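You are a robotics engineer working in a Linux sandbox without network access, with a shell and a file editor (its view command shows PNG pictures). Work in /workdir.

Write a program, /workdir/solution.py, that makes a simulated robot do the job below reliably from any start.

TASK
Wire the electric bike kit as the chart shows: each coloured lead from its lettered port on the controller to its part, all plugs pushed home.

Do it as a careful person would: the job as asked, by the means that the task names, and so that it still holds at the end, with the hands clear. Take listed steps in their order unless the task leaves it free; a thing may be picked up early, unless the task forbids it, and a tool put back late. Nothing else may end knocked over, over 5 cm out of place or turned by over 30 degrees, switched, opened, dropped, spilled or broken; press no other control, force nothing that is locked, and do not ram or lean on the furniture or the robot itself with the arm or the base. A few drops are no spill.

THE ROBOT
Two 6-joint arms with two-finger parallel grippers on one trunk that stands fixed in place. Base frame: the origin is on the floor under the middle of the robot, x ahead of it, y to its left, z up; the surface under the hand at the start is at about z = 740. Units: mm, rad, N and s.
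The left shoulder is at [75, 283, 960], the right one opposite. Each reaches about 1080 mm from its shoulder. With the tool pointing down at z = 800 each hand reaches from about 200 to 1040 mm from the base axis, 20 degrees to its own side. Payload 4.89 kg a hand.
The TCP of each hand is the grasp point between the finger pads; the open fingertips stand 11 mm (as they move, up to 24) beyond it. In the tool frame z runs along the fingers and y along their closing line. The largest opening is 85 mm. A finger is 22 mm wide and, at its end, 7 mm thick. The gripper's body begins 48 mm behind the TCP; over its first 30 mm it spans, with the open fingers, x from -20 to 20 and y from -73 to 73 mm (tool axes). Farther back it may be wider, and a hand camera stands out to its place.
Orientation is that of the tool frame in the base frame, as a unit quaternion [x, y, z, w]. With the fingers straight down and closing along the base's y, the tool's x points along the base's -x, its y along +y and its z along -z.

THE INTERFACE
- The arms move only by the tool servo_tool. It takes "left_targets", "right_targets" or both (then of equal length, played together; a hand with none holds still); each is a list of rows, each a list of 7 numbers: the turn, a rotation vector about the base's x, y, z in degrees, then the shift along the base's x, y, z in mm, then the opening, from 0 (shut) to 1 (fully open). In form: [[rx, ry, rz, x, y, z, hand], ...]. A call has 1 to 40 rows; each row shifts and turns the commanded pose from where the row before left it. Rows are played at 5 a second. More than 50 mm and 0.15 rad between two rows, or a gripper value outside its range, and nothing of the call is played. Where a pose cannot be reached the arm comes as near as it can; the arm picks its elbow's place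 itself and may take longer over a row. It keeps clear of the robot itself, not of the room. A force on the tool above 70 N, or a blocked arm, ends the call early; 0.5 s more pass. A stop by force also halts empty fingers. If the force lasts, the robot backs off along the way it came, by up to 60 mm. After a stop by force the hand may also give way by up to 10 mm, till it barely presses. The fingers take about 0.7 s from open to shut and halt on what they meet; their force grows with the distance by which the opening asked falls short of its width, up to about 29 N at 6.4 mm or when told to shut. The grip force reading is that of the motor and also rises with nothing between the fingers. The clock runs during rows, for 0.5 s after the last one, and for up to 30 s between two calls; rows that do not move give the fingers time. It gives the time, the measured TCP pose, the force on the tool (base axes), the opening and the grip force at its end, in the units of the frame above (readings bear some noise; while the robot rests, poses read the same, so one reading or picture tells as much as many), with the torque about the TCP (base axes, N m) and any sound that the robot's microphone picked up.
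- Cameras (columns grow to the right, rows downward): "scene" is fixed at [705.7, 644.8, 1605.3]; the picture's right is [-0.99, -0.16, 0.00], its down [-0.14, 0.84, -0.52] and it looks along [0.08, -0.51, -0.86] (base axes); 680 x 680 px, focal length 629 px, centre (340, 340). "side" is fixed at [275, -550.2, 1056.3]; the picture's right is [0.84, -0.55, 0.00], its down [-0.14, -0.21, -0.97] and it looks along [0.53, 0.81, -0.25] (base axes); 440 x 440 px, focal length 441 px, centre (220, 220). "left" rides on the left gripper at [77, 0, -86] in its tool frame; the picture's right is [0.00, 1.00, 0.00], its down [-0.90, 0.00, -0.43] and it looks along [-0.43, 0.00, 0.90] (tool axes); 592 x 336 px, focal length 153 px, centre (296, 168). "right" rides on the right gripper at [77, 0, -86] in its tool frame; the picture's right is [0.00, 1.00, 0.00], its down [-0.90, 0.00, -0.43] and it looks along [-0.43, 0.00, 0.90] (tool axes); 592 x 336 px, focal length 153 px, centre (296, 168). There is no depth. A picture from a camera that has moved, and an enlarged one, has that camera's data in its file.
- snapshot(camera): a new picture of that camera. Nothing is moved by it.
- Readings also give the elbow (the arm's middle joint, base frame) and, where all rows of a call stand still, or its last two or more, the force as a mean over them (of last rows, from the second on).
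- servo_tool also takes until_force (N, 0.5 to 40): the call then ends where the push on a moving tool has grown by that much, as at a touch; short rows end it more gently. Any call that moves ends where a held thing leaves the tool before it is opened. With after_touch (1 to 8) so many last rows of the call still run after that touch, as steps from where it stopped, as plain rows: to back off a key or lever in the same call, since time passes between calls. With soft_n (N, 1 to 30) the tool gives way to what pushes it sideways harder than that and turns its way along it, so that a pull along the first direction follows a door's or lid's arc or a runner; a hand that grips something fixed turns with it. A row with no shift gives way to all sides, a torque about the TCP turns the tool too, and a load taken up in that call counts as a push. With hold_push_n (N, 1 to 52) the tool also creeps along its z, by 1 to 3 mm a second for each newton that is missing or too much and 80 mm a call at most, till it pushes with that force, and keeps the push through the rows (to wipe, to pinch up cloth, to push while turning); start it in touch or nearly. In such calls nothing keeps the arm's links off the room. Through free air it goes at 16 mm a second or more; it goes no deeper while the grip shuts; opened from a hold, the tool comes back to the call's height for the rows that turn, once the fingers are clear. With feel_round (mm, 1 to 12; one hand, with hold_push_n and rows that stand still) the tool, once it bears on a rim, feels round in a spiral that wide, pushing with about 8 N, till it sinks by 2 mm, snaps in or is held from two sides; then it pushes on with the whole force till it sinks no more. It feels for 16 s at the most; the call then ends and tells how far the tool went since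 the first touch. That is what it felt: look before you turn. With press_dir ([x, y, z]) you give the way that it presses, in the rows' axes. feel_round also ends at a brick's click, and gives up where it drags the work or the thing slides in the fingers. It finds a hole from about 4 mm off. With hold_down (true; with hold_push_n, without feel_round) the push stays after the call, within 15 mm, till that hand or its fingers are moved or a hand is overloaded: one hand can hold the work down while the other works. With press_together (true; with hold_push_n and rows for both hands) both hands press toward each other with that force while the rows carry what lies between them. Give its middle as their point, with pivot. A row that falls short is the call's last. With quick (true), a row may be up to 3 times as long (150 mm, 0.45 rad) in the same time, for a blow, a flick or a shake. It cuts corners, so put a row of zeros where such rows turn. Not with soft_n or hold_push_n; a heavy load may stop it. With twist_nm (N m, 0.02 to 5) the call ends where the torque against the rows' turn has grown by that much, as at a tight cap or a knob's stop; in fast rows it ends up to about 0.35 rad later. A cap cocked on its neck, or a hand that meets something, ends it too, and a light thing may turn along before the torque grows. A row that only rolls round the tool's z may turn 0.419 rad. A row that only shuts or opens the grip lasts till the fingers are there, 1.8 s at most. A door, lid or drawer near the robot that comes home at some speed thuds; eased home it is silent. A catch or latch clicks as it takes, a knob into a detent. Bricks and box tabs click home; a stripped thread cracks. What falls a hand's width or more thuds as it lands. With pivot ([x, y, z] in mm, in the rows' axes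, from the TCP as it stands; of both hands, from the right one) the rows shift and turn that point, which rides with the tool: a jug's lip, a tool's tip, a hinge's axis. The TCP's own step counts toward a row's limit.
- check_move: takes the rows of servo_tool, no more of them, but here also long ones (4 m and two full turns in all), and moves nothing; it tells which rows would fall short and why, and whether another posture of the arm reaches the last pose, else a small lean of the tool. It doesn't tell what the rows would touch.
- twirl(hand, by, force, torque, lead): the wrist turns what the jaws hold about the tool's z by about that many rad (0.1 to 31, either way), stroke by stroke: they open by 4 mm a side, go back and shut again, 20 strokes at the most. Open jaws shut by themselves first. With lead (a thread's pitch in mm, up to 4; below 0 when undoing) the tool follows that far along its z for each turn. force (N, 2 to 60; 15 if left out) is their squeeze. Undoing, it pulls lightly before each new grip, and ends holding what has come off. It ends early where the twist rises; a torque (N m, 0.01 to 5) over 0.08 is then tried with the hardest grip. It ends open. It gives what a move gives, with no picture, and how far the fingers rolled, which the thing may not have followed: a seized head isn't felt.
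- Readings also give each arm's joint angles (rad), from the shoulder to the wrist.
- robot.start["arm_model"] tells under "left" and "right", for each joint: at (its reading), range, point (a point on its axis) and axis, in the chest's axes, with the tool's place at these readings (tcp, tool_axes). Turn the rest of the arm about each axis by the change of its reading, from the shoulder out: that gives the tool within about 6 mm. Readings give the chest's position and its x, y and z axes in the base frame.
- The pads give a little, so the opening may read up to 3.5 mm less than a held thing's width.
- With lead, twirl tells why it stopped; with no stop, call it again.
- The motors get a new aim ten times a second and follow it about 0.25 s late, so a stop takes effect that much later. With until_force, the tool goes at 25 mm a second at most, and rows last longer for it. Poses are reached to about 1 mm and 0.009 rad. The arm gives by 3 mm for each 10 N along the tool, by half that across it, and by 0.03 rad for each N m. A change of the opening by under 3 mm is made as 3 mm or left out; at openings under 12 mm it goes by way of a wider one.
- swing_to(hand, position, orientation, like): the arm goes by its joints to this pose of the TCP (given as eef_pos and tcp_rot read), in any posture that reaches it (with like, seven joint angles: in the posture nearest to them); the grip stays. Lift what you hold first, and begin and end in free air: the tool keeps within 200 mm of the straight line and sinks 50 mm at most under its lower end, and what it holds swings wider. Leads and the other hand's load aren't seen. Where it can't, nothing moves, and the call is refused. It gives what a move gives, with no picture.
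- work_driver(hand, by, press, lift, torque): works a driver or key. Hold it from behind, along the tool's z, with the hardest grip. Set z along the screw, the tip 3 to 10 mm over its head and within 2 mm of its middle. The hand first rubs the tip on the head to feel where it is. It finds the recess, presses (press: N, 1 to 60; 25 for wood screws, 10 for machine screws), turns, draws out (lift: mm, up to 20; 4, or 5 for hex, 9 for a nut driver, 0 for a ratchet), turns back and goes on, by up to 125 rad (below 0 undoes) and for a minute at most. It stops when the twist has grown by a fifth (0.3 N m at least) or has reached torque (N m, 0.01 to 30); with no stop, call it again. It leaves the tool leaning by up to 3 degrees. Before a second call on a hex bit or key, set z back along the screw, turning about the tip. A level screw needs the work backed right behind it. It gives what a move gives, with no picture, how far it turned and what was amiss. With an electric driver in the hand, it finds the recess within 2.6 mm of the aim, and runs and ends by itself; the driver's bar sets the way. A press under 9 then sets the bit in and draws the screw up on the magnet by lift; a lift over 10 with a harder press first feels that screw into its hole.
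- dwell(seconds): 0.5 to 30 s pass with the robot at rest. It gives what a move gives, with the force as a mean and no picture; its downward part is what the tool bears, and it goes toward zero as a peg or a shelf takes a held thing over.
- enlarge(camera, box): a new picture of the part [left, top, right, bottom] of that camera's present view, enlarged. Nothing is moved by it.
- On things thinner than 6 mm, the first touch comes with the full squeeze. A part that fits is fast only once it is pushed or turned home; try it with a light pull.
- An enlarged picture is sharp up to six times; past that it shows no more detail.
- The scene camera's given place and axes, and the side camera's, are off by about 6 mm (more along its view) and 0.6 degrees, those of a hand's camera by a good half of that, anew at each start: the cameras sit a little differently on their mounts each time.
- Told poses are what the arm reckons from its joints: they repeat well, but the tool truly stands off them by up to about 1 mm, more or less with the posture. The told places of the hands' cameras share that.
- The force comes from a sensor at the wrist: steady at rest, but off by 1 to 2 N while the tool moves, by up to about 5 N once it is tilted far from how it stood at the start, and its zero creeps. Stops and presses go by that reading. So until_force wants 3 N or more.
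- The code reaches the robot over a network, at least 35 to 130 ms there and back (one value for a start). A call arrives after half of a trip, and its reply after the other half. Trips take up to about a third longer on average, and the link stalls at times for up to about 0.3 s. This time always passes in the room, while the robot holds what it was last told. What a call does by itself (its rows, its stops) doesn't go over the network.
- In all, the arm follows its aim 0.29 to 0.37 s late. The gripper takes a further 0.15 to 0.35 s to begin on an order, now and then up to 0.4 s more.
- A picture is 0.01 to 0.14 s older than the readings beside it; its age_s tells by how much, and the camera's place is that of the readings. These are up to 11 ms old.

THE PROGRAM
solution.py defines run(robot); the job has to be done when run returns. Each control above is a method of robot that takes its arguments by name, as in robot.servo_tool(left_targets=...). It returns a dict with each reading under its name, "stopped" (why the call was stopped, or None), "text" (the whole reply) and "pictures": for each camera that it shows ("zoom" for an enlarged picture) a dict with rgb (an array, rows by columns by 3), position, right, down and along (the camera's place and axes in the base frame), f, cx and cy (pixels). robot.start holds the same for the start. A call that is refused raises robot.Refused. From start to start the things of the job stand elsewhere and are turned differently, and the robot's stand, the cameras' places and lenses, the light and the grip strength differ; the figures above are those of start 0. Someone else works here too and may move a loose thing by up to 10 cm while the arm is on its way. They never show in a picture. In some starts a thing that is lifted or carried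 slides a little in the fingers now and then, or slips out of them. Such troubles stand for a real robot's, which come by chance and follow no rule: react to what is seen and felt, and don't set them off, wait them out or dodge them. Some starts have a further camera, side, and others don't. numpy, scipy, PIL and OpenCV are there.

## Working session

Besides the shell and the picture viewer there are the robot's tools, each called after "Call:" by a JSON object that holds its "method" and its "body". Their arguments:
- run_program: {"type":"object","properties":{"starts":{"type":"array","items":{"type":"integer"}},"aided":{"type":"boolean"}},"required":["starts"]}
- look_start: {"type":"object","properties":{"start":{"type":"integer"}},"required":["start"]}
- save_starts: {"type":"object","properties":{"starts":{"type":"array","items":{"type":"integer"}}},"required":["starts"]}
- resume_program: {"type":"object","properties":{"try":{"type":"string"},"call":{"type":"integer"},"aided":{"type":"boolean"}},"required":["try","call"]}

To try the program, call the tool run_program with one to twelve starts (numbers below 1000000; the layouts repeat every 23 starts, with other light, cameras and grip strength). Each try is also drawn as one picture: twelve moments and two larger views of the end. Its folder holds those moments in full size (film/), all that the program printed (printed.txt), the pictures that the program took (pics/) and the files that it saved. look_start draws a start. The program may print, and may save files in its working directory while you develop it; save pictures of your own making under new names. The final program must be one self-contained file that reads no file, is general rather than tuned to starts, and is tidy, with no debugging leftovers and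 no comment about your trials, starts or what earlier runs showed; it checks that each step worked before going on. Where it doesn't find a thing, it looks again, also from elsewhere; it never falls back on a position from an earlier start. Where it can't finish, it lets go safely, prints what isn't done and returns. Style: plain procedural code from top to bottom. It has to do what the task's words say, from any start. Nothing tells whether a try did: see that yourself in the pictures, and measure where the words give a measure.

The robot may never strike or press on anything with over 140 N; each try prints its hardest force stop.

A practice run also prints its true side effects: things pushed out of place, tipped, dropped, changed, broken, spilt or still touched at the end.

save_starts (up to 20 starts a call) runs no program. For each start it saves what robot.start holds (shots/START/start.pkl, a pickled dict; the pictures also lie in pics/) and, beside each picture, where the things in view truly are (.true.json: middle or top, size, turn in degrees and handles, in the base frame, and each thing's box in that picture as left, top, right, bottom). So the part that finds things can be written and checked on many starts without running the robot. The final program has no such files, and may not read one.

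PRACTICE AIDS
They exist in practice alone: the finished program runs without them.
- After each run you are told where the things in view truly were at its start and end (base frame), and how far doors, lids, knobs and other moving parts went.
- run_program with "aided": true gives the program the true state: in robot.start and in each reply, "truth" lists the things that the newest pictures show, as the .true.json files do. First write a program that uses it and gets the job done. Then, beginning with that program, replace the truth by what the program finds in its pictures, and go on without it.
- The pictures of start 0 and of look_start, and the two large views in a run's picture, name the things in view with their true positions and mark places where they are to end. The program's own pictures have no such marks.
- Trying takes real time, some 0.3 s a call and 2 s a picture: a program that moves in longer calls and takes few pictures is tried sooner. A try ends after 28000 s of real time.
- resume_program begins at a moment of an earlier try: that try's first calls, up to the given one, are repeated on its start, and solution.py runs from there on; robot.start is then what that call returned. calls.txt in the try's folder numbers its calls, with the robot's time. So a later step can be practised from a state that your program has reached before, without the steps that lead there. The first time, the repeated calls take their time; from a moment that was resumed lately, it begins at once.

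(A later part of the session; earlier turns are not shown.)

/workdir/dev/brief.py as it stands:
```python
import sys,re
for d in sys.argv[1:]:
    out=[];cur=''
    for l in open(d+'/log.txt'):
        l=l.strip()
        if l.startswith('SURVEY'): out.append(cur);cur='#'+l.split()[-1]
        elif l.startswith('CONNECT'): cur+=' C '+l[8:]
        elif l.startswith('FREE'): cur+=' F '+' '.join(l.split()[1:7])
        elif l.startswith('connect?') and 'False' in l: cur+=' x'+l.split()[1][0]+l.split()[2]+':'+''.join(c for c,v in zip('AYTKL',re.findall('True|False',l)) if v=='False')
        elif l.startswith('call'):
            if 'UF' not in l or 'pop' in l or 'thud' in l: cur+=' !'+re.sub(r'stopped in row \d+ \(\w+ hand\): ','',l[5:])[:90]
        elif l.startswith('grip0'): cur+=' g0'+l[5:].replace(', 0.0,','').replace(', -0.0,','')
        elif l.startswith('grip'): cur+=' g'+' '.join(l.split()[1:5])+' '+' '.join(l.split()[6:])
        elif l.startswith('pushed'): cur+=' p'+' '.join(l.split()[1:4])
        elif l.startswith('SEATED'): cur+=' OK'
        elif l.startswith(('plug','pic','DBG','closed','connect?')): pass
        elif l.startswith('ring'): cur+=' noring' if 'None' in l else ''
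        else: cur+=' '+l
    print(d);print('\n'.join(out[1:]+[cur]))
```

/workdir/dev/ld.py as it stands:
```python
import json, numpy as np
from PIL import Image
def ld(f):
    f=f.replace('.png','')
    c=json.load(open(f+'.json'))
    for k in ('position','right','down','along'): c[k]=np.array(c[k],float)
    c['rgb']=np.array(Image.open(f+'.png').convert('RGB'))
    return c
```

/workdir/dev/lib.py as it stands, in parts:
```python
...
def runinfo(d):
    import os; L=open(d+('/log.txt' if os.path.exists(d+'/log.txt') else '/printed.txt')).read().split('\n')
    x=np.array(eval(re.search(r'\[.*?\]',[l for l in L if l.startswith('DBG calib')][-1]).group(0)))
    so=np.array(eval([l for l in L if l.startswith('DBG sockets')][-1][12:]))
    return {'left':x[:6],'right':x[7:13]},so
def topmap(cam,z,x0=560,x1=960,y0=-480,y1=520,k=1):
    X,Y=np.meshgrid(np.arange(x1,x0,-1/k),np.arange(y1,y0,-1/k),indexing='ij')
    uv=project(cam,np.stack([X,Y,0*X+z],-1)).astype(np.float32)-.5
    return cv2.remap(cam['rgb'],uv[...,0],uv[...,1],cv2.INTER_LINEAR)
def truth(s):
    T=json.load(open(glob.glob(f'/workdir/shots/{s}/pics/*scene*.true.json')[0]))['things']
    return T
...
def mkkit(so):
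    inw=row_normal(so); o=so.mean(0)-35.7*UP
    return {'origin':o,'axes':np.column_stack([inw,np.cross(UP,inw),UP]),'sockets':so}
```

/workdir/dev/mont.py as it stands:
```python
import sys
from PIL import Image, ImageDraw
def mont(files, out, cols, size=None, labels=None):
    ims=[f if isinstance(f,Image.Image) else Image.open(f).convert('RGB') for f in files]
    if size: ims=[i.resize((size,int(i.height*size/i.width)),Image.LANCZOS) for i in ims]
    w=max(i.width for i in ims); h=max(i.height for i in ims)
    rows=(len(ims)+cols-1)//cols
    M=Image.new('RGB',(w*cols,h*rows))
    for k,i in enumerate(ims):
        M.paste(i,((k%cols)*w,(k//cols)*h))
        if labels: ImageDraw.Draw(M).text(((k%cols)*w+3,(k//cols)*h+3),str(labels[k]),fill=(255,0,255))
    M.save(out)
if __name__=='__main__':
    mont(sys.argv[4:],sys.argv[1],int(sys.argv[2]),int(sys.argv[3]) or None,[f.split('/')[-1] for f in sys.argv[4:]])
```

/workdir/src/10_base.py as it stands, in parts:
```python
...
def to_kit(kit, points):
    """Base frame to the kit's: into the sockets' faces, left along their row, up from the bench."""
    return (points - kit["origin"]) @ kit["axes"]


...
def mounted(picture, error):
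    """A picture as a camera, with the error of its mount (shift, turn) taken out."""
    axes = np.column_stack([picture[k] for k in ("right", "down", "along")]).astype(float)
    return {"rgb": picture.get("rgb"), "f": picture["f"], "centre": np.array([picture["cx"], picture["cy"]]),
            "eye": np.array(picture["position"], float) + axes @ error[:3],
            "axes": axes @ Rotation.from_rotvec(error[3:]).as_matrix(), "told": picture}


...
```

Call:
{"method": "run_program", "body": {"starts": [0,1,2,3,4,5,7,9,10,11,13,14]}}

```text
start 0: the program ran to its end; ended at 671 s after 368 calls; force stops 0; side effects: none; picture: runs/015_start0/film.png
truly, at the start (base frame, mm): green lead middle [743.0, 218.0, 747.0]; green plug middle [731.0, 427.0, 746.0], turned -177.0 degrees; green plug middle [765.0, 9.0, 746.0], turned -174.0 degrees; yellow lead middle [665.0, 49.0, 742.0]; yellow plug middle [648.0, 258.0, 746.0], turned 5.0 degrees; yellow plug middle [682.0, -160.0, 746.0], turned 5.0 degrees; red lead middle [764.0, 122.0, 744.0]; red plug middle [759.0, 328.0, 746.0], turned 13.0 degrees; red plug middle [730.0, -84.0, 746.0], turned -7.0 degrees; blue lead middle [763.0, 106.0, 742.0]; blue plug middle [700.0, 305.0, 746.0], turned 17.0 degrees; blue plug middle [808.0, -98.0, 746.0], turned 12.0 degrees
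truly, at the end (base frame, mm): green lead middle [727.0, 215.0, 766.0]; green plug middle [831.0, 263.0, 776.0], turned 92.0 degrees; green plug middle [833.0, 159.0, 775.0], turned -86.0 degrees; yellow lead middle [758.0, 86.0, 760.0]; yellow plug middle [833.0, 123.0, 776.0], turned -91.0 degrees; yellow plug middle [833.0, -49.0, 776.0], turned 89.0 degrees; red lead middle [757.0, 208.0, 757.0]; red plug middle [833.0, 360.0, 776.0], turned -90.0 degrees; red plug middle [833.0, 87.0, 776.0], turned 90.0 degrees; blue lead middle [762.0, -13.0, 760.0]; blue plug middle [833.0, 51.0, 776.0], turned -90.0 degrees; blue plug middle [833.0, -155.0, 776.0], turned -91.0 degrees
Done: all eight plugs are home.

start 1: the program ran to its end; ended at 876 s after 457 calls; force stops 0; side effects: none; picture: runs/015_start1/film.png
truly, at the start (base frame, mm): green lead middle [801.0, 31.0, 742.0]; green plug middle [808.0, 240.0, 746.0], turned -2.0 degrees; green plug middle [793.0, -179.0, 746.0], turned -2.0 degrees; yellow lead middle [684.0, -133.0, 742.0]; yellow plug middle [666.0, 76.0, 746.0], turned 5.0 degrees; yellow plug middle [706.0, -342.0, 746.0], turned 5.0 degrees; red lead middle [761.0, -58.0, 742.0]; red plug middle [789.0, 150.0, 746.0], turned -8.0 degrees; red plug middle [733.0, -266.0, 746.0], turned -8.0 degrees; blue lead middle [713.0, 37.0, 743.0]; blue plug middle [728.0, 244.0, 746.0], turned -6.0 degrees; blue plug middle [742.0, -167.0, 750.0], turned 22.0 degrees
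truly, at the end (base frame, mm): green lead middle [754.0, 18.0, 759.0]; green plug middle [833.0, 113.0, 776.0], turned -87.0 degrees; green plug middle [833.0, 8.0, 776.0], turned 92.0 degrees; yellow lead middle [728.0, -110.0, 759.0]; yellow plug middle [833.0, -27.0, 776.0], turned -90.0 degrees; yellow plug middle [833.0, -200.0, 775.0], turned 90.0 degrees; red lead middle [745.0, 74.0, 765.0]; red plug middle [832.0, 210.0, 775.0], turned 92.0 degrees; red plug middle [833.0, -63.0, 776.0], turned -90.0 degrees; blue lead middle [747.0, -164.0, 756.0]; blue plug middle [833.0, -99.0, 776.0], turned -91.0 degrees; blue plug middle [831.0, -304.0, 776.0], turned 86.0 degrees
Done: all eight plugs are home.

start 2: the program ran to its end; ended at 613 s after 343 calls; force stops 0; side effects: none; picture: runs/015_start2/film.png
truly, at the start (base frame, mm): green lead middle [773.0, 67.0, 743.0]; green plug middle [766.0, 276.0, 746.0], turned -4.0 degrees; green plug middle [813.0, -137.0, 746.0], turned 19.0 degrees; yellow lead middle [642.0, 90.0, 742.0]; yellow plug middle [665.0, 299.0, 746.0], turned -6.0 degrees; yellow plug middle [620.0, -118.0, 746.0], turned -6.0 degrees; red lead middle [800.0, -42.0, 742.0]; red plug middle [805.0, 168.0, 746.0], turned -3.0 degrees; red plug middle [791.0, -251.0, 746.0], turned -1.0 degrees; blue lead middle [732.0, -42.0, 742.0]; blue plug middle [711.0, 167.0, 746.0], turned 6.0 degrees; blue plug middle [752.0, -251.0, 746.0], turned 6.0 degrees
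truly, at the end (base frame, mm): green lead middle [747.0, 83.0, 772.0]; green plug middle [833.0, 163.0, 776.0], turned -90.0 degrees; green plug middle [833.0, 59.0, 776.0], turned 91.0 degrees; yellow lead middle [738.0, -29.0, 758.0]; yellow plug middle [833.0, 23.0, 776.0], turned -91.0 degrees; yellow plug middle [832.0, -149.0, 776.0], turned 87.0 degrees; red lead middle [789.0, -23.0, 753.0]; red plug middle [779.0, 130.0, 746.0], turned -163.0 degrees; red plug middle [833.0, -13.0, 776.0], turned -90.0 degrees; blue lead middle [774.0, -135.0, 761.0]; blue plug middle [833.0, -49.0, 776.0], turned -90.0 degrees; blue plug middle [832.0, -255.0, 775.0], turned 88.0 degrees
Not done: these leads are not home at both ends: red

start 3: the program ran to its end; ended at 750 s after 408 calls; force stops 0; side effects: none; picture: runs/015_start3/film.png
truly, at the start (base frame, mm): green lead middle [787.0, 198.0, 742.0]; green plug middle [786.0, 407.0, 746.0], turned 0.0 degrees; green plug middle [787.0, -12.0, 746.0], turned 0.0 degrees; yellow lead middle [687.0, -7.0, 742.0]; yellow plug middle [695.0, 202.0, 746.0], turned -2.0 degrees; yellow plug middle [679.0, -217.0, 746.0], turned -2.0 degrees; red lead middle [859.0, 183.0, 742.0]; red plug middle [866.0, 392.0, 746.0], turned -5.0 degrees; red plug middle [821.0, -19.0, 746.0], turned -23.0 degrees; blue lead middle [844.0, 15.0, 748.0]; blue plug middle [860.0, 223.0, 750.0], turned 172.0 degrees; blue plug middle [830.0, -194.0, 746.0], turned 176.0 degrees
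truly, at the end (base frame, mm): green lead middle [777.0, 220.0, 756.0]; green plug middle [883.0, 263.0, 776.0], turned -90.0 degrees; green plug middle [883.0, 159.0, 776.0], turned 90.0 degrees; yellow lead middle [777.0, 32.0, 758.0]; yellow plug middle [883.0, 123.0, 776.0], turned -90.0 degrees; yellow plug middle [883.0, -50.0, 775.0], turned 90.0 degrees; red lead middle [797.0, 219.0, 757.0]; red plug middle [883.0, 360.0, 776.0], turned -90.0 degrees; red plug middle [883.0, 87.0, 776.0], turned 91.0 degrees; blue lead middle [816.0, -27.0, 765.0]; blue plug middle [882.0, 52.0, 775.0], turned 86.0 degrees; blue plug middle [883.0, -155.0, 776.0], turned -88.0 degrees
Done: all eight plugs are home.

start 4: the program ran to its end; ended at 675 s after 374 calls; force stops 0; side effects: none; picture: runs/015_start4/film.png
truly, at the start (base frame, mm): green lead middle [769.0, 107.0, 742.0]; green plug middle [787.0, 316.0, 746.0], turned -5.0 degrees; green plug middle [750.0, -102.0, 746.0], turned -5.0 degrees; yellow lead middle [655.0, 151.0, 742.0]; yellow plug middle [669.0, 360.0, 746.0], turned -4.0 degrees; yellow plug middle [641.0, -59.0, 746.0], turned -4.0 degrees; red lead middle [821.0, 75.0, 742.0]; red plug middle [830.0, 284.0, 746.0], turned -2.0 degrees; red plug middle [812.0, -135.0, 746.0], turned -2.0 degrees; blue lead middle [665.0, -6.0, 742.0]; blue plug middle [687.0, 203.0, 746.0], turned -6.0 degrees; blue plug middle [641.0, -214.0, 746.0], turned -6.0 degrees
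truly, at the end (base frame, mm): green lead middle [727.0, 147.0, 757.0]; green plug middle [833.0, 213.0, 776.0], turned -90.0 degrees; green plug middle [833.0, 109.0, 776.0], turned 90.0 degrees; yellow lead middle [727.0, -13.0, 758.0]; yellow plug middle [833.0, 73.0, 776.0], turned -90.0 degrees; yellow plug middle [833.0, -100.0, 776.0], turned 90.0 degrees; red lead middle [746.0, 171.0, 761.0]; red plug middle [833.0, 310.0, 776.0], turned -90.0 degrees; red plug middle [833.0, 37.0, 776.0], turned 90.0 degrees; blue lead middle [730.0, -102.0, 759.0]; blue plug middle [833.0, 1.0, 776.0], turned -90.0 degrees; blue plug middle [833.0, -205.0, 776.0], turned 90.0 degrees
Done: all eight plugs are home.

start 5: the program ran to its end; ended at 876 s after 498 calls; force stops 0; side effects: none; picture: runs/015_start5/film.png
truly, at the start (base frame, mm): green lead middle [724.0, 111.0, 742.0]; green plug middle [707.0, 320.0, 746.0], turned 5.0 degrees; green plug middle [741.0, -99.0, 746.0], turned 5.0 degrees; yellow lead middle [756.0, -126.0, 744.0]; yellow plug middle [819.0, 72.0, 746.0], turned -13.0 degrees; yellow plug middle [707.0, -327.0, 746.0], turned -2.0 degrees; red lead middle [777.0, 97.0, 744.0]; red plug middle [770.0, 305.0, 746.0], turned 1.0 degrees; red plug middle [838.0, -98.0, 746.0], turned 33.0 degrees; blue lead middle [780.0, -44.0, 742.0]; blue plug middle [802.0, 164.0, 746.0], turned -6.0 degrees; blue plug middle [757.0, -252.0, 746.0], turned -12.0 degrees
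truly, at the end (base frame, mm): green lead middle [734.0, 70.0, 759.0]; green plug middle [831.0, 162.0, 776.0], turned -88.0 degrees; green plug middle [833.0, 59.0, 776.0], turned 91.0 degrees; yellow lead middle [745.0, -74.0, 760.0]; yellow plug middle [748.0, 35.0, 755.0], turned -111.0 degrees; yellow plug middle [833.0, -150.0, 776.0], turned 91.0 degrees; red lead middle [759.0, 104.0, 755.0]; red plug middle [833.0, 260.0, 776.0], turned -89.0 degrees; red plug middle [833.0, -13.0, 776.0], turned 90.0 degrees; blue lead middle [769.0, -110.0, 763.0]; blue plug middle [833.0, -49.0, 776.0], turned -91.0 degrees; blue plug middle [833.0, -255.0, 776.0], turned 89.0 degrees
Not done: these leads are not home at both ends: yellow

start 7: the program ran to its end; ended at 635 s after 352 calls; force stops 0; side effects: none; picture: runs/015_start7/film.png
truly, at the start (base frame, mm): green lead middle [767.0, 210.0, 744.0]; green plug middle [738.0, 418.0, 746.0], turned 9.0 degrees; green plug middle [801.0, 4.0, 746.0], turned 6.0 degrees; yellow lead middle [630.0, 69.0, 742.0]; yellow plug middle [629.0, 279.0, 746.0], turned 0.0 degrees; yellow plug middle [630.0, -141.0, 746.0], turned 0.0 degrees; red lead middle [825.0, -47.0, 742.0]; red plug middle [806.0, 162.0, 746.0], turned 6.0 degrees; red plug middle [845.0, -256.0, 746.0], turned 5.0 degrees; blue lead middle [769.0, 90.0, 742.0]; blue plug middle [808.0, 295.0, 746.0], turned -6.0 degrees; blue plug middle [742.0, -116.0, 746.0], turned 2.0 degrees
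truly, at the end (base frame, mm): green lead middle [722.0, 212.0, 760.0]; green plug middle [833.0, 263.0, 776.0], turned -89.0 degrees; green plug middle [833.0, 159.0, 776.0], turned 89.0 degrees; yellow lead middle [727.0, 36.0, 758.0]; yellow plug middle [833.0, 123.0, 776.0], turned -89.0 degrees; yellow plug middle [833.0, -50.0, 776.0], turned 89.0 degrees; red lead middle [763.0, 210.0, 755.0]; red plug middle [833.0, 359.0, 776.0], turned -88.0 degrees; red plug middle [833.0, 87.0, 776.0], turned 87.0 degrees; blue lead middle [759.0, -12.0, 754.0]; blue plug middle [833.0, 52.0, 776.0], turned -92.0 degrees; blue plug middle [833.0, -155.0, 776.0], turned 89.0 degrees
Done: all eight plugs are home.

start 9: the program ran to its end; ended at 471 s after 254 calls; force stops 0; side effects: none; picture: runs/015_start9/film.png
truly, at the start (base frame, mm): green lead middle [876.0, -130.0, 742.0]; green plug middle [876.0, 80.0, 746.0], turned 0.0 degrees; green plug middle [875.0, -340.0, 746.0], turned 0.0 degrees; yellow lead middle [681.0, -33.0, 742.0]; yellow plug middle [666.0, 176.0, 746.0], turned 4.0 degrees; yellow plug middle [695.0, -242.0, 746.0], turned 4.0 degrees; red lead middle [831.0, -37.0, 742.0]; red plug middle [836.0, 172.0, 746.0], turned -1.0 degrees; red plug middle [826.0, -247.0, 746.0], turned -1.0 degrees; blue lead middle [745.0, -74.0, 742.0]; blue plug middle [757.0, 135.0, 746.0], turned -3.0 degrees; blue plug middle [732.0, -283.0, 746.0], turned -3.0 degrees
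truly, at the end (base frame, mm): green lead middle [876.0, -130.0, 742.0]; green plug middle [876.0, 80.0, 746.0], turned 0.0 degrees; green plug middle [875.0, -340.0, 746.0], turned 0.0 degrees; yellow lead middle [777.0, -165.0, 758.0]; yellow plug middle [883.0, -77.0, 776.0], turned -90.0 degrees; yellow plug middle [883.0, -250.0, 776.0], turned 90.0 degrees; red lead middle [797.0, 21.0, 756.0]; red plug middle [883.0, 160.0, 776.0], turned -89.0 degrees; red plug middle [883.0, -113.0, 776.0], turned 90.0 degrees; blue lead middle [781.0, -250.0, 758.0]; blue plug middle [883.0, -149.0, 776.0], turned -90.0 degrees; blue plug middle [883.0, -355.0, 775.0], turned 91.0 degrees; orange tyre lever middle [708.0, 810.0, 753.0], turned -90.0 degrees
Not done: these leads are not home at both ends: green

start 10: the program ran to its end; ended at 873 s after 474 calls; force stops 0; side effects: none; picture: runs/015_start10/film.png
truly, at the start (base frame, mm): green lead middle [722.0, -82.0, 742.0]; green plug middle [725.0, 127.0, 746.0], turned -1.0 degrees; green plug middle [719.0, -292.0, 746.0], turned -1.0 degrees; yellow lead middle [636.0, -106.0, 742.0]; yellow plug middle [652.0, 104.0, 746.0], turned -4.0 degrees; yellow plug middle [620.0, -315.0, 746.0], turned -4.0 degrees; red lead middle [767.0, 41.0, 745.0]; red plug middle [766.0, 247.0, 746.0], turned -15.0 degrees; red plug middle [792.0, -166.0, 746.0], turned 1.0 degrees; blue lead middle [794.0, 148.0, 742.0]; blue plug middle [818.0, 357.0, 746.0], turned -8.0 degrees; blue plug middle [762.0, -59.0, 746.0], turned -9.0 degrees
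truly, at the end (base frame, mm): green lead middle [723.0, 116.0, 757.0]; green plug middle [833.0, 163.0, 776.0], turned -90.0 degrees; green plug middle [833.0, 59.0, 776.0], turned 90.0 degrees; yellow lead middle [728.0, -67.0, 756.0]; yellow plug middle [833.0, 23.0, 776.0], turned -90.0 degrees; yellow plug middle [833.0, -150.0, 776.0], turned 90.0 degrees; red lead middle [759.0, 111.0, 771.0]; red plug middle [833.0, 260.0, 776.0], turned 90.0 degrees; red plug middle [833.0, -13.0, 776.0], turned -90.0 degrees; blue lead middle [756.0, -134.0, 758.0]; blue plug middle [833.0, -49.0, 776.0], turned -89.0 degrees; blue plug middle [833.0, -255.0, 776.0], turned -90.0 degrees
Done: all eight plugs are home.

start 11: the program ran to its end; ended at 864 s after 481 calls; force stops 0; side effects: none; picture: runs/015_start11/film.png
truly, at the start (base frame, mm): green lead middle [716.0, 104.0, 742.0]; green plug middle [692.0, 312.0, 746.0], turned 7.0 degrees; green plug middle [741.0, -105.0, 746.0], turned 7.0 degrees; yellow lead middle [707.0, -41.0, 742.0]; yellow plug middle [670.0, 166.0, 746.0], turned 10.0 degrees; yellow plug middle [745.0, -247.0, 746.0], turned 10.0 degrees; red lead middle [812.0, -90.0, 742.0]; red plug middle [798.0, 119.0, 746.0], turned -2.0 degrees; red plug middle [820.0, -299.0, 746.0], turned -2.0 degrees; blue lead middle [800.0, 4.0, 744.0]; blue plug middle [816.0, 210.0, 746.0], turned 8.0 degrees; blue plug middle [788.0, -201.0, 746.0], turned 11.0 degrees
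truly, at the end (base frame, mm): green lead middle [782.0, 79.0, 763.0]; green plug middle [833.0, 163.0, 776.0], turned -90.0 degrees; green plug middle [833.0, 59.0, 776.0], turned -89.0 degrees; yellow lead middle [747.0, -30.0, 764.0]; yellow plug middle [833.0, 23.0, 776.0], turned -91.0 degrees; yellow plug middle [831.0, -151.0, 776.0], turned 93.0 degrees; red lead middle [755.0, 105.0, 771.0]; red plug middle [833.0, 260.0, 776.0], turned 92.0 degrees; red plug middle [833.0, -13.0, 776.0], turned 89.0 degrees; blue lead middle [731.0, -138.0, 782.0]; blue plug middle [711.0, 48.0, 749.0], turned -134.0 degrees; blue plug middle [832.0, -255.0, 776.0], turned 90.0 degrees
Not done: these leads are not home at both ends: blue

start 13: the program ran to its end; ended at 668 s after 372 calls; force stops 0; side effects: none; picture: runs/015_start13/film.png
truly, at the start (base frame, mm): green lead middle [792.0, 61.0, 742.0]; green plug middle [793.0, 270.0, 746.0], turned 3.0 degrees; green plug middle [752.0, -143.0, 746.0], turned -22.0 degrees; yellow lead middle [643.0, 10.0, 742.0]; yellow plug middle [645.0, 220.0, 746.0], turned -1.0 degrees; yellow plug middle [641.0, -200.0, 746.0], turned -1.0 degrees; red lead middle [815.0, -109.0, 742.0]; red plug middle [820.0, 100.0, 746.0], turned -2.0 degrees; red plug middle [804.0, -319.0, 746.0], turned -2.0 degrees; blue lead middle [694.0, 34.0, 742.0]; blue plug middle [708.0, 243.0, 746.0], turned -4.0 degrees; blue plug middle [680.0, -175.0, 746.0], turned -4.0 degrees
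truly, at the end (base frame, mm): green lead middle [722.0, 62.0, 757.0]; green plug middle [833.0, 113.0, 776.0], turned -90.0 degrees; green plug middle [833.0, 9.0, 776.0], turned 90.0 degrees; yellow lead middle [727.0, -114.0, 759.0]; yellow plug middle [833.0, -27.0, 776.0], turned -90.0 degrees; yellow plug middle [833.0, -200.0, 776.0], turned 90.0 degrees; red lead middle [746.0, 71.0, 757.0]; red plug middle [833.0, 210.0, 776.0], turned -90.0 degrees; red plug middle [833.0, -63.0, 776.0], turned 90.0 degrees; blue lead middle [732.0, -199.0, 758.0]; blue plug middle [833.0, -99.0, 776.0], turned -90.0 degrees; blue plug middle [833.0, -305.0, 776.0], turned 90.0 degrees
Done: all eight plugs are home.

start 14: the program ran to its end; ended at 1207 s after 634 calls; force stops 0; side effects: none; picture: runs/015_start14/film.png
truly, at the start (base frame, mm): green lead middle [760.0, -20.0, 742.0]; green plug middle [778.0, 189.0, 746.0], turned -5.0 degrees; green plug middle [741.0, -229.0, 746.0], turned -5.0 degrees; yellow lead middle [778.0, -221.0, 743.0]; yellow plug middle [818.0, -17.0, 747.0], turned -20.0 degrees; yellow plug middle [746.0, -428.0, 746.0], turned -9.0 degrees; red lead middle [802.0, -12.0, 744.0]; red plug middle [817.0, 197.0, 746.0], turned -3.0 degrees; red plug middle [779.0, -220.0, 750.0], turned -9.0 degrees; blue lead middle [686.0, -20.0, 742.0]; blue plug middle [666.0, 189.0, 746.0], turned 5.0 degrees; blue plug middle [706.0, -229.0, 746.0], turned 5.0 degrees
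truly, at the end (base frame, mm): green lead middle [753.0, -26.0, 765.0]; green plug middle [833.0, 63.0, 776.0], turned -90.0 degrees; green plug middle [833.0, -41.0, 776.0], turned 90.0 degrees; yellow lead middle [740.0, -173.0, 764.0]; yellow plug middle [833.0, -77.0, 776.0], turned 89.0 degrees; yellow plug middle [833.0, -250.0, 776.0], turned 89.0 degrees; red lead middle [757.0, 6.0, 756.0]; red plug middle [833.0, 159.0, 776.0], turned -88.0 degrees; red plug middle [832.0, -113.0, 777.0], turned 90.0 degrees; blue lead middle [749.0, -214.0, 762.0]; blue plug middle [832.0, -148.0, 776.0], turned -93.0 degrees; blue plug middle [833.0, -354.0, 776.0], turned 89.0 degrees; orange tyre lever middle [658.0, 810.0, 753.0], turned -90.0 degrees; glue tube middle [778.0, 735.0, 748.0], turned -96.0 degrees; orange tyre lever middle [703.0, 810.0, 753.0], turned -90.0 degrees; lever rest middle [681.0, 813.0, 745.0], turned -90.0 degrees
Done: all eight plugs are home.
```

```bash
cd /workdir; python3 dev/brief.py runs/015_start{2,9,5,11} | cut -c1-420
```

```text
runs/015_start2
#1 xg2:KL xr0:K xr4:K F right red 4 rake 0 52 rake -0.23
#2 xg2:KL xr0:K xr4:KL xb7:L F right red 4 lift 40 41 relocate -0.14 width 2.8
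#3 xg2:K xr0:K F right green 2 rake 60 112 rake -0.33
#4 xg2:L xr0:K F left red 0 rake 0 52 rake -0.53
#5 xg2:L xr0:L C right blue 5 short -0.2 g0 [-0.6 23.8] 24.2 g[1.6, -0.2, 22.9] 24.47 1.0 12.0 p[13.7, 0.2, 0.3] OK
#8 xg2:L xr0:L C right blue 7 short -0.3 g0 [-0.1 23.9] 24.25 g[0.5, -0.1, 23.7] 23.75 1.0 12.8 p[14.6, -0.3, -0.4] OK
#11 xg2:L C left yellow 3 short -0.2 g0 [-0.7 23.5] 23.78 g[-0.3, -0.2, 23.4] 22.96 1.0 12.8 p[14.1, 0.4, 0.4] OK
#14 xg2:L C right yellow 6 short -0.2 g0 [-0.4 23.7] 24.17 g[0.7, 0.1, 23.3] 23.86 1.0 12.0 p[13.7, 0.9, 0.9] OK
#17 gap 6 0.45 1.0 xg2:KL nofree green 2 C left green 1 short -0.6 g0 [-0.6 23.9] 24.27 g[-0.5, -0.0, 23.9] 23.79 1.0 12.0 p[14.3, -0.1, 0.8] OK
#21 gap 6 0.58 1.0 xg2:KL F right green 2 lift 101 101 relocate 0.06 width 2.8
#23 gap 6 0.32 1.0 xr0:L C left green 2 short -0.5 g0 [0.0 23.6] 23.97 g[-0.3, -0.1, 23.7] 23.37 1.0 12.0 p[13.8, -0.1, 0.0] OK
#27 gap 6 0.52 1.0 C right red 4 short -0.3 g0 [0.1 23.5] 24.04 g[2.7, 0.1, 22.4] 23.97 1.0 12.0 p[14.2, -0.8, -0.1] OK
#31 gap 6 0.17 1.0 xr0:K nofree red 0 nofree red 0 nofree red 0
#33 gap 7 0.35 1.0 xr0:K nofree red 0 nofree red 0 nofree red 0
#35 xr0:K nofree red 0 nofree red 0 nofree red 0
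runs/015_start9
#1 xg1:K xg2:K xr0:K xr4:K F left red 0 rake 0 52 rake -0.9
#2 xg1:K xg2:K xr4:K F right red 4 lift 51 51 relocate 0.38 width 3.2
#3 xg1:K xg2:K nofree green 1 nofree green 2 nofree green 2 nofree green 1 nofree green 2 nofree green 1 C right red 4 short 0.03 g0 [-0.2 23.3] 23.83 g[-1.7, 1.0, 23.9] 23.18 1.0 12.7 p[15.9, 0.0, -0.8] OK
#6 xg1:K xg2:K nofree green 1 nofree green 2 C left red 0 short -0.67 g0 [-0.8 23.9] 24.24 g[-0.5, 1.0, 23.8] 23.91 1.0 12.7 p[16.2, 0.4, -0.7] OK
#9 xg1:K xg2:K nofree green 1 nofree green 2 C right yellow 3 short -0.17 g0 [-0.3 23.6] 24.2 g[-1.0, 0.6, 23.8] 23.83 1.0 12.7 p[16.0, 0.5, -0.7] OK
#12 xg1:K xg2:K nofree green 1 nofree green 2 C right yellow 6 short 0.13 g0 [-0.3 23.3] 24.11 g[-0.7, 0.3, 23.5] 23.67 1.0 12.3 p[14.5, -0.8, -0.1] OK
#15 xg1:K xg2:K nofree green 1 nofree green 2 nofree green 2 nofree green 1 nofree green 2 nofree green 1 C right blue 5 short -0.17 g0 [-0.5 23.6] 24.08 g[-0.6, 0.9, 23.7] 23.65 1.0 12.7 p[15.8, 0.4, -0.7] OK
#18 xg1:K xg2:K nofree green 1 nofree green 2 C right blue 7 short 0.03 g0 [-0.5 22.7] 23.97 g[0.6, 0.8, 22.3] 23.96 1.0 12.0 p[12.8, 0.0, 0.8] OK
#21 xg1:K xg2:KL nofree green 1 nofree green 2 nofree green 2 nofree green 1 nofree green 2 nofree green 1
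#22 xg1:K xg2:KL nofree green 1 nofree green 2 nofree green 2 nofree green 1 nofree green 2 nofree green 1
#23 xg1:K xg2:K nofree green 1 nofree green 2 nofree green 2 nofree green 1 nofree green 2 nofree green 1
runs/015_start5
#1 xy3:K xr4:K xb5:K F left blue 5 rake 0 52 rake -0.33
#2 xy3:K xr4:K xb5:L F left yellow 3 rake 40 92 rake -0.13
#3 xy3:L xr4:K xb5:L F right red 4 lift 39 39 relocate 0.45 width 2.8
#4 xy3:L C left red 0 short -0.1 g0 [-0.4 23.9] 24.06 g[-1.9, -0.1, 24.5] 23.59 1.0 12.1 p[15.1, 1.2, 0.5] OK
#7 xy3:L C right red 4 short 0.1 g0 [-0.5 24.0] 24.19 g[-0.4, -0.9, 23.9] 21.58 1.0 12.1 p[14.7, 0.0, 0.6] OK
#10 xy3:L C right blue 5 short -0.0 g0 [-0.1 23.6] 24.08 g[-1.8, -0.8, 24.2] 23.89 1.0 12.7 p[15.1, 0.2, 0.1] OK
#13 xg2:L xy3:L C right blue 7 short 0.1 g0 [-0.7 23.8] 23.75 g[-0.4, -0.7, 23.6] 23.78 1.0 12.1 p[15.0, -0.2, 0.1] OK
#16 xg2:L xy3:L F left yellow 3 lift 0 76 relocate 3.45 width 12.1
#17 C left green 2 short -0.2 g0 [-0.2 23.5] 24.02 g[-1.5, 0.0, 24.0] 23.65 1.0 12.7 p[16.2, 0.5, 0.1] OK
#20 xy3:L C left green 1 short -0.0 g0 [-0.4 23.4] 24.41 g[0.2, -0.3, 23.1] 21.62 1.0 12.1 p[13.6, 0.3, 0.8] OK
#23 xy3:K F left yellow 3 lift 0 75 relocate 3.55 width 12.7 !546.2  ['heard: pop, thud']
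#24 gap 1 2.24 1.0 gap 2 0.0 0.0 LOST 2 gap 0 1.1 1.0 gap 4 -0.24 1.0 gap 5 -0.19 1.0 gap 7 0.97 1.0 C left green 2 short -0.0 g0 [-1.0 23.7] 23.78 g[-1.8, -0.1, 24.0] 23.95 1.0 12.1 p[14.2, 0.4, 0.5] OK
#33 C left yellow 3 not there
#34 xy3:T C right yellow 6 short -0.0 g0 [-0.4 23.7] 23.7 g[-0.3, -1.1, 23.7] 23.67 1.0 12.1 p[15.6, -0.3, 0.2] OK
#37 xy3:K F left yellow 3 lift 0 76 relocate 2.95 width 12.7
#38 C left yellow 3 short -0.39 g0 [-0.8 22.3] 32.92 g[-0.6, 0.2, 22.2] 33.15 1.0 12.1
#41 xy3:L F right yellow 3 lift 117 118 relocate 3.95
#42 xy3:L nofree yellow 3
#43 xy3:L nofree yellow 3
#44 C left yellow 3 not there
#45 xy3:TL F right yellow 3 lift 115 115 relocate 4.05
#46 xy3:TL nofree yellow 3
#47 xy3:L nofree yellow 3
#48 xy3:L nofree yellow 3
runs/015_start11
#1 xr0:KL xr4:K xb5:K xb7:K F left red 0 rake 40 92 rake -0.54
#2 xr4:K xb5:K xb7:K F right blue 7 rake 0 52 rake -0.34
#3 xr4:K xb5:K xb7:L F right red 4 rake 0 52 rake -0.34
#4 xr4:K xb5:K xb7:L F right red 4 lift 0 1 relocate -0.05 width 12.9
#5 xg2:L xb5:K xb7:L F left blue 5 rake 100 152 rake -0.44
#6 xg2:L xr0:L xb7:KL F right blue 7 rake 0 52 rake -0.04
#7 xg2:L xy6:L xr0:L xb7:L F right yellow 6 lift 170 171 relocate 0.35 width 3.3
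#8 xg2:L xr0:L C left yellow 3 short -0.21 g0 [-0.5 23.5] 23.84 g[-0.2, 0.5, 23.4] 24.08 1.0 11.8 p[14.8, 0.1, 0.2] OK
#11 xg2:L xy6:L xr0:L F right yellow 6 lift 39 40 relocate 0.35 width 3.0
#12 xg2:L xr0:L xb7:L C right yellow 6 short -0.01 g0 [-0.3 23.8] 24.02 g[-1.2, 0.5, 24.2] 23.71 1.0 11.8 p[15.4, -0.1, 0.0] OK
#15 xg2:L xr0:L xb7:L nofree green 2 C left green 1 short -0.21 g0 [-0.1 23.5] 23.86 g[-0.4, 0.4, 23.6] 23.14 1.0 12.9 p[14.6, 0.5, -0.3] OK
#18 xg2:L xb5:K xb7:L F right green 2 lift 59 59 relocate 0.15 width 3.3
#19 xg2:Y xr0:L xb5:K xb7:L F left green 2 lift 0 1 relocate -0.35 width 4.1
#20 xr0:L xb5:K xb7:L C left green 2 short -0.41 g0 [0.6 23.5] 24.09 g[-0.9, 0.5, 24.1] 25.09 1.0 11.8 p[16.0, -0.1, -0.4] OK
#23 xr0:L xb5:K xb7:L nofree red 0 C right red 4 short 0.09 g0 [-0.8 23.9] 23.78 g[-3.1, 0.4, 24.8] 23.63 1.0 11.8 p[14.4, -0.2, 0.5] OK
#26 C left red 0 short -0.31 g0 [0.0 23.5] 23.86 g[-0.0, 0.3, 23.5] 23.54 1.0 11.8 p[14.5, 0.0, 1.1] OK
#29 xb5:L nofree blue 5 C right blue 7 short 0.09 g0 [-1.0 23.7] 23.85 g[-1.2, 0.4, 23.8] 24.17 1.0 11.8 p[13.9, -0.6, 0.0] OK
#32 xb5:AL F right blue 5 lift 130 131 relocate 0.25 width 3.3
#33 xb5:AL F right blue 5 lift 181 182 relocate 0.15 width 2.2
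#34 xb5:L nofree blue 5
#35 gap 7 -0.36 1.0
#37 gap 6 1.77 1.0
```

```bash
cd /workdir && python3 dev/brief.py runs/015_start{0,1} | cut -c1-420; python3 dev/mont.py v/a.png 2 900 $(ls runs/015_start0/d*map.jpg | tail -1) $(ls runs/015_start1/d*map.jpg | tail -1) $(ls runs/015_start2/d*map.jpg | tail -1) $(ls runs/015_start5/d*map.jpg | tail -1) $(ls runs/015_start9/d*map.jpg | tail -1) $(ls runs/015_start11/d*map.jpg | tail -1)
```

```text
runs/015_start0
#1 xg2:L xb7:K F left blue 7 rake 100 152 rake 0.23
#2 xg2:L xr4:L xb7:L C left yellow 3 short 0.36 g0 [0.1 23.4] 23.85 g[0.4, -0.8, 23.3] 23.16 1.0 12.8 p[15.6, 0.6, -0.8] OK
#5 xg2:L xr4:L xb7:L C right yellow 6 short -0.04 g0 [0.6 23.3] 23.96 g[2.9, -0.8, 22.4] 23.46 1.0 12.0 p[13.4, 0.1, 0.3] OK
#8 xg2:L xr4:L xb7:L F left green 2 lift 0 76 relocate 4.01 width 12.0
#9 xg2:L xr0:L xr4:L xb7:L F left green 2 lift 158 158 relocate 0.51 width 3.2
#10 xg2:L xr4:L xb7:L nofree blue 7 C left blue 5 short 0.46 g0 [-0.7 24.0] 24.21 g[-0.7, -1.0, 24.1] 23.53 1.0 12.8 p[16.0, -0.4, 0.3] OK
#13 xg2:L C right blue 7 short 0.06 g0 [-0.1 23.8] 24.12 g[2.8, -0.9, 22.6] 23.04 1.0 12.0 p[15.0, -0.7, -0.2] OK
#16 xg2:L C left red 4 short 0.36 g0 [-0.1 23.4] 23.91 g[1.8, -1.2, 22.7] 23.84 1.0 12.0 p[14.6, -0.5, -0.1] OK
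#19 xg2:L C left red 0 short 0.36 g0 [-0.8 23.2] 23.59 g[-0.0, -1.0, 22.9] 23.3 1.0 12.0 p[14.6, -0.1, 0.5] OK
#22 xg2:L nofree green 2 C left green 1 short 0.46 g0 [-0.5 22.6] 24.17 g[1.6, -1.0, 21.7] 19.41 1.0 12.0 p[6.9, -0.5, 0.6] g[1.4, -0.8, 21.6] 15.98 1.0 12.0 p[9.6, 0.6, -0.7] p[14.3, 0.5, -0.5] OK
#26 xg2:L F left green 2 lift 132 133 relocate 0.21 width 3.2
#27 xg2:L F left green 2 lift 50 50 relocate 0.51 width 2.8
#28 C left green 2 short 0.16 g0 [-0.6 23.6] 24.11 g[1.5, -0.9, 22.7] 22.94 1.0 12.0 p[12.7, -0.3, 0.3] OK
#31 gap 1 1.16 1.0 gap 2 -0.15 1.0 gap 3 -0.56 1.0 gap 6 0.58 1.0 gap 0 -0.62 1.0 gap 4 0.16 1.0 gap 5 0.25 1.0 gap 7 0.64 1.0
runs/015_start1
#1 xg1:K xg2:K xr0:KL F left red 0 lift 120 121 relocate 0.45 width 3.5
#2 xg1:K xg2:K xb7:L F left green 1 rake 0 52 rake -0.24
#3 xg2:K xb5:L xb7:L F right green 2 rake 39 90 rake -1.54
#4 xg2:L xb5:L xb7:L F left blue 5 lift 39 40 relocate 0.15 width 3.1
#5 xg2:L xb7:L nofree blue 7 C right blue 5 short -1.31 g0 [-0.5 23.5] 24.16 g[-4.2, -0.8, 25.0] 23.71 1.0 12.9 p[16.6, -0.6, -0.2] OK
#8 xg2:L C right blue 7 short -1.21 g0 [-0.8 23.6] 23.72 g[-0.9, -1.0, 23.6] 23.67 1.0 11.9 p[14.8, -0.2, 0.1] OK
#11 xg2:L F right green 2 lift 40 41 relocate -1.05 width 3.1
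#12 xy3:L xr4:KL F right red 4 rake 0 52 rake -1.54
#13 xy3:L xr4:L C left green 2 short 0.09 g0 [-0.4 22.6] 33.02 g[-0.2, -0.3, 22.5] 32.59 1.0 11.9 p[13.7, 0.1, 0.4] OK
#16 xy3:L xr4:L C left green 1 short -0.11 g0 [-0.5 23.7] 24.0 g[-1.5, -0.0, 24.1] 23.99 1.0 12.9 p[15.0, 0.8, -0.1] OK
#19 xy3:L xr4:L F left yellow 3 lift 0 76 relocate 3.45 width 12.9
#20 xr4:L C right yellow 3 short -1.21 g0 [-0.7 23.6] 23.91 g[-3.8, -0.9, 24.8] 23.58 1.0 12.9 p[16.9, -0.2, -0.8] OK
#23 xr4:L C right yellow 6 short -0.91 g0 [-0.2 23.5] 24.13 g[-0.1, -1.1, 23.5] 23.77 1.0 12.9 p[15.6, -0.2, 0.0] OK
#26 xr4:KL F right red 4 lift 91 92 relocate -0.95 width 3.5
#27 xr4:KL F right red 4 lift 202 202 relocate -0.95 width 2.8
#28 xr4:KL C left red 0 short -0.01 g0 [-1.0 22.8] 24.06 g[-0.6, -0.4, 22.6] 24.56 1.0 11.9 p[8.5, 0.3, 0.0] p[13.3, 0.4, -0.3] OK
#31 xr4:L F right red 4 lift 0 76 relocate 2.25 width 11.9
#32 C right red 4 short -1.41 g0 [-0.8 23.8] 23.67 g[-1.3, -1.0, 24.0] 23.4 1.0 11.9 p[15.0, 0.0, 0.0] OK
#35 gap 1 0.53 1.0 gap 2 -0.06 1.0 gap 3 -0.01 1.0 gap 6 0.48 1.0 gap 0 1.01 1.0 gap 4 0.01 1.0 gap 5 0.22 1.0 gap 7 2.1 1.0
```

View /workdir/v/a.png

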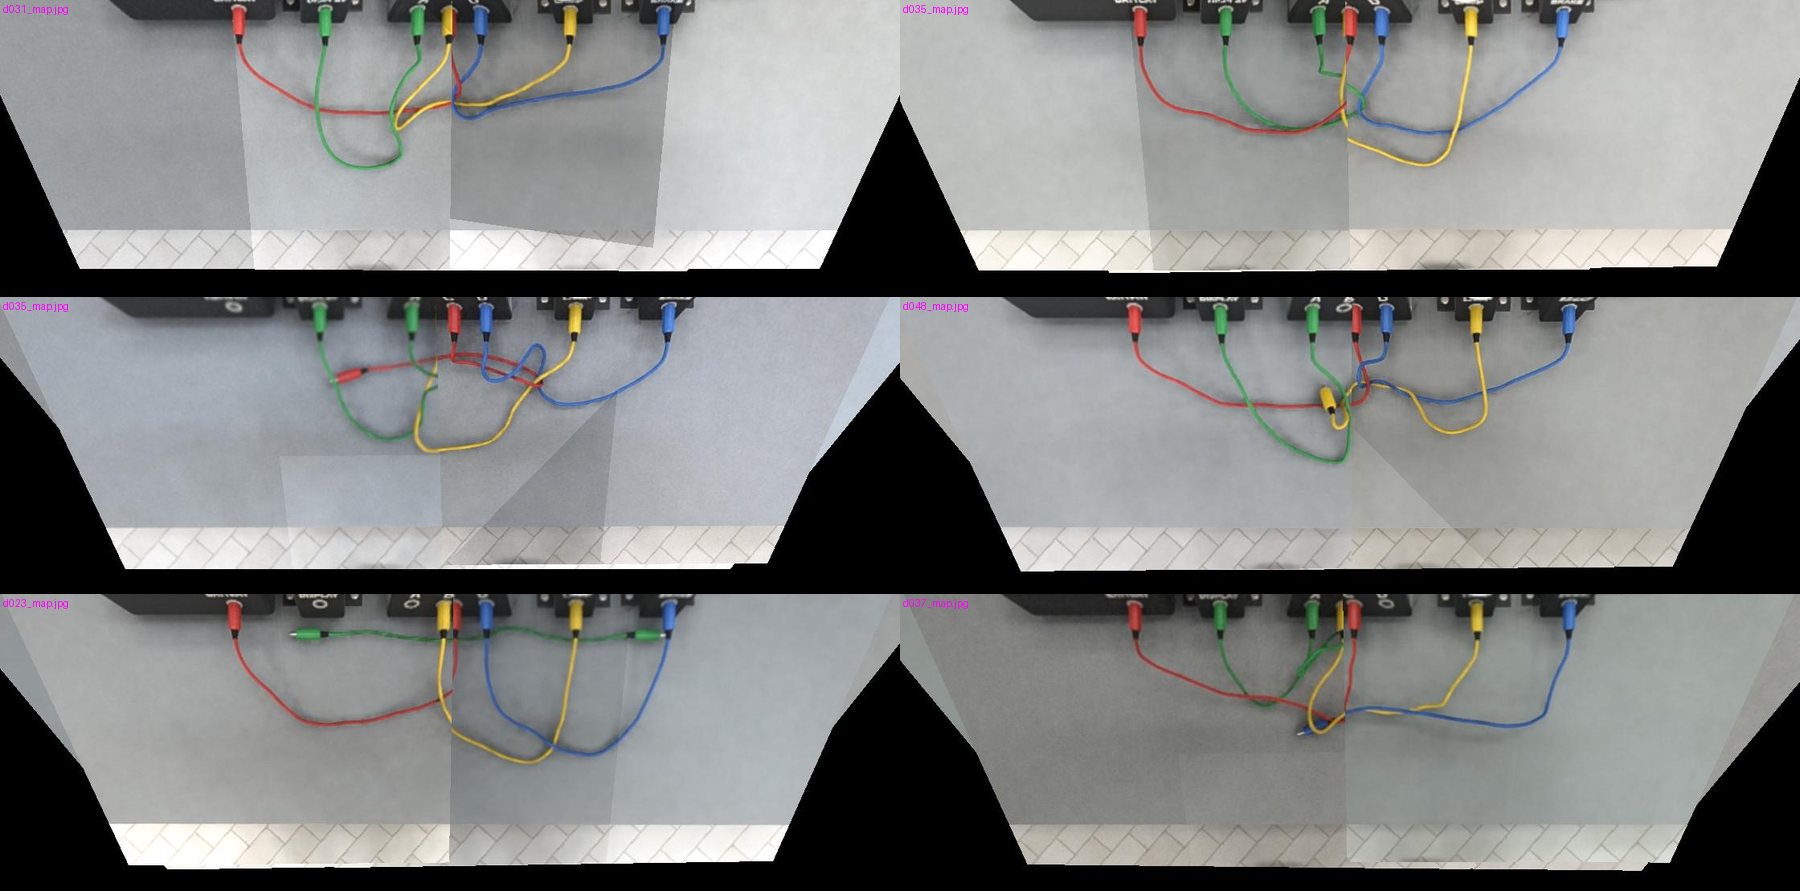

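```bash
cd /workdir && cat > /tmp/t2.py <<'E'
exec(open('/workdir/dev/lib.py').read())
from PIL import Image, ImageDraw
ims=[]
for s in range(23):
    T=truth(s)
    p=ld(glob.glob(f'/workdir/shots/{s}/pics/*scene*.png')[0][:-4])
    cam=mounted(p,np.zeros(6))
    im=topmap(cam,740,x0=500,x1=1200,y0=-900,y1=1000,k=0.24)
    im=Image.fromarray(im); d=ImageDraw.Draw(im); d.text((2,2),str(s),fill=(255,0,255))
    for y in (-600,-300,0,300,600): d.line([((1000-y)*.24,160),((1000-y)*.24,168)],fill=(255,0,255))
    ims.append(im)
W,H=ims[0].size
o=Image.new('RGB',(W*4,H*6))
for k,im in enumerate(ims): o.paste(im,(k%4*W,k//4*H))
o.save('/workdir/v/a.png')
print([t['name'] for t in truth(9)] if isinstance(truth(9),list) else truth(9).keys())
E
python3 /tmp/t2.py
```

```text
['green lead', 'green plug', 'green plug', 'yellow lead', 'yellow plug', 'yellow plug', 'red lead', 'red plug', 'red plug', 'blue lead', 'blue plug', 'blue plug']
```

View /workdir/v/a.png

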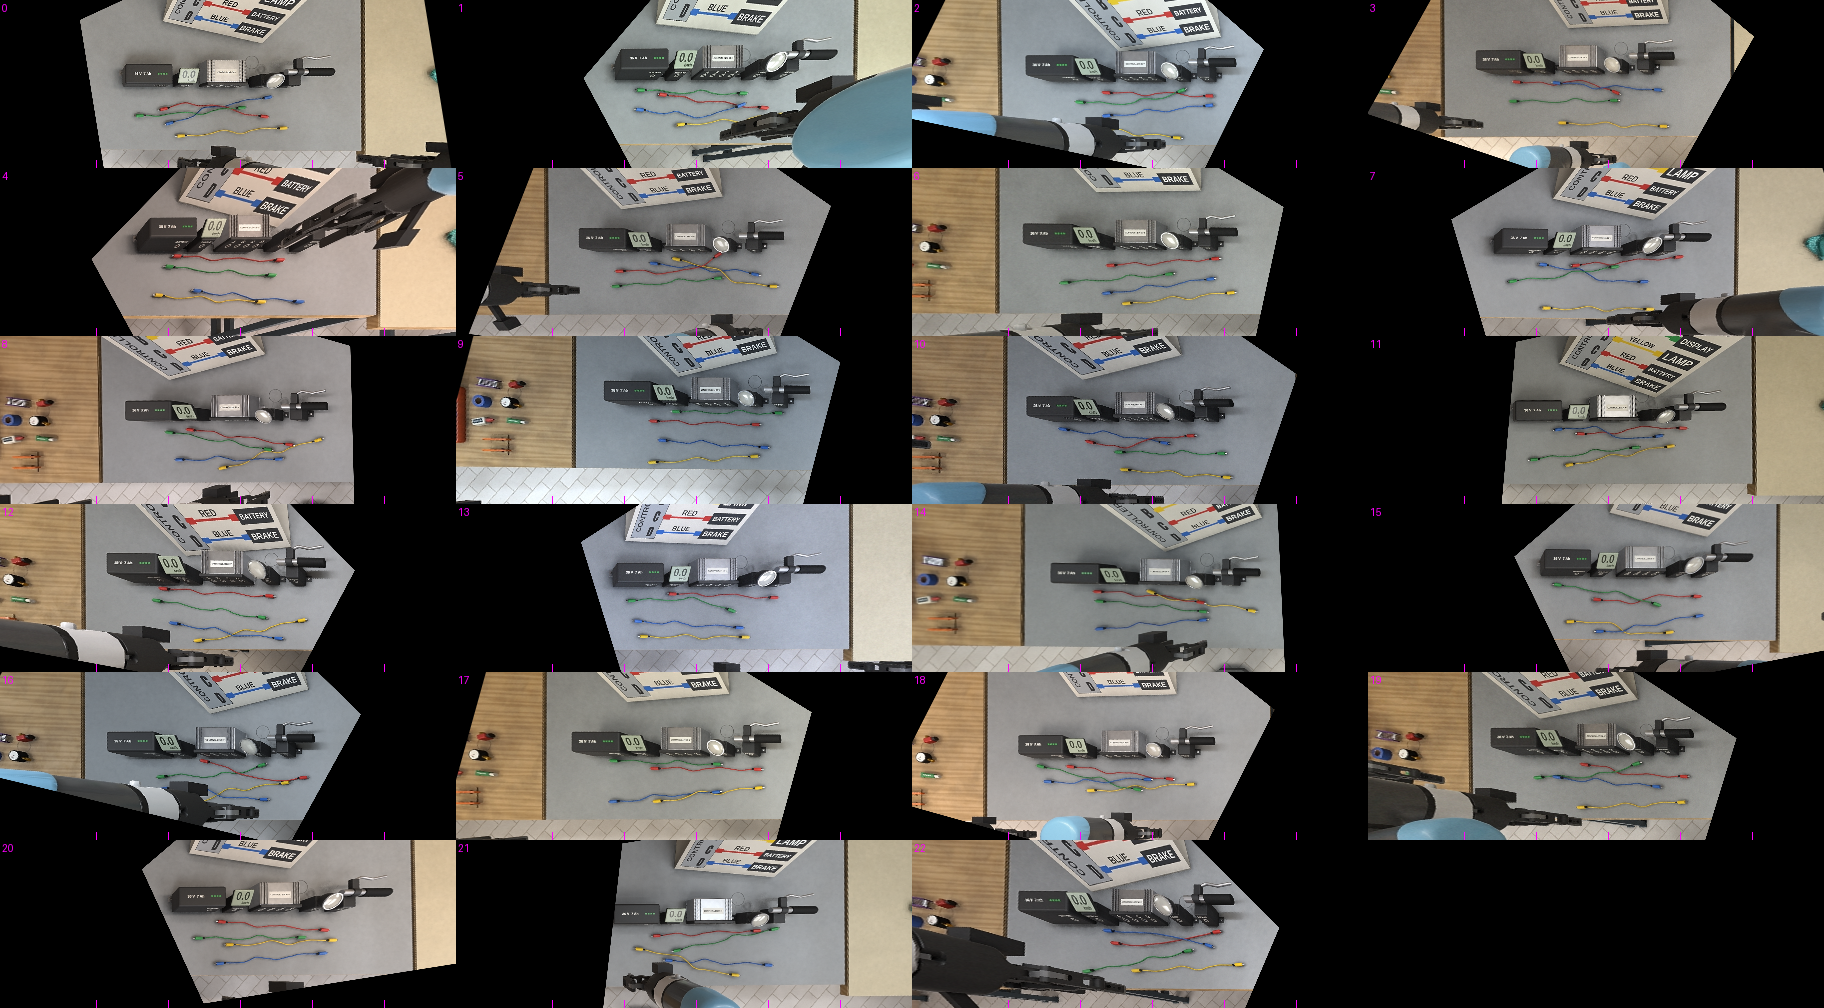

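```bash
cd /workdir && cat > /tmp/t3.py <<'E'
exec(open('/workdir/dev/lib.py').read())
import os
for s in range(23):
    ds=[d for d in sorted(glob.glob(f'/workdir/runs/*_start{s}')) if os.path.exists(d+'/printed.txt')]
    so=None
    for d in ds[::-1]:
        try: m,so=runinfo(d); break
        except Exception as e: pass
    kit=mkkit(so); T=truth(s); out=f'{s:2d} o={kit["origin"][:2].round()} '
    for c,side in (('green',1),('red',1),('yellow',-1),('blue',-1)):
        P=[to_kit(kit,np.array(t['middle'])) for t in T if t['name']==c+' plug']
        P.sort(key=lambda p:-side*p[1])
        out+=f' | {c[0]} '+' '.join('(%4.0f,%4.0f)'%(p[0],p[1]) for p in P)
    print(out)
E
python3 /tmp/t3.py
```

```text
Traceback (most recent call last):
  File "/tmp/t3.py", line 11, in <module>
    P=[to_kit(kit,np.array(t['middle'])) for t in T if t['name']==c+' plug']
                           ~^^^^^^^^^^
KeyError: 'middle'
```

```bash
cd /workdir && python3 dev/mont.py v/a.png 2 900 runs/015_start{0,1,2,3,5,7,9,10,11,14}/d001_map.jpg
```

```text
(no output)
```

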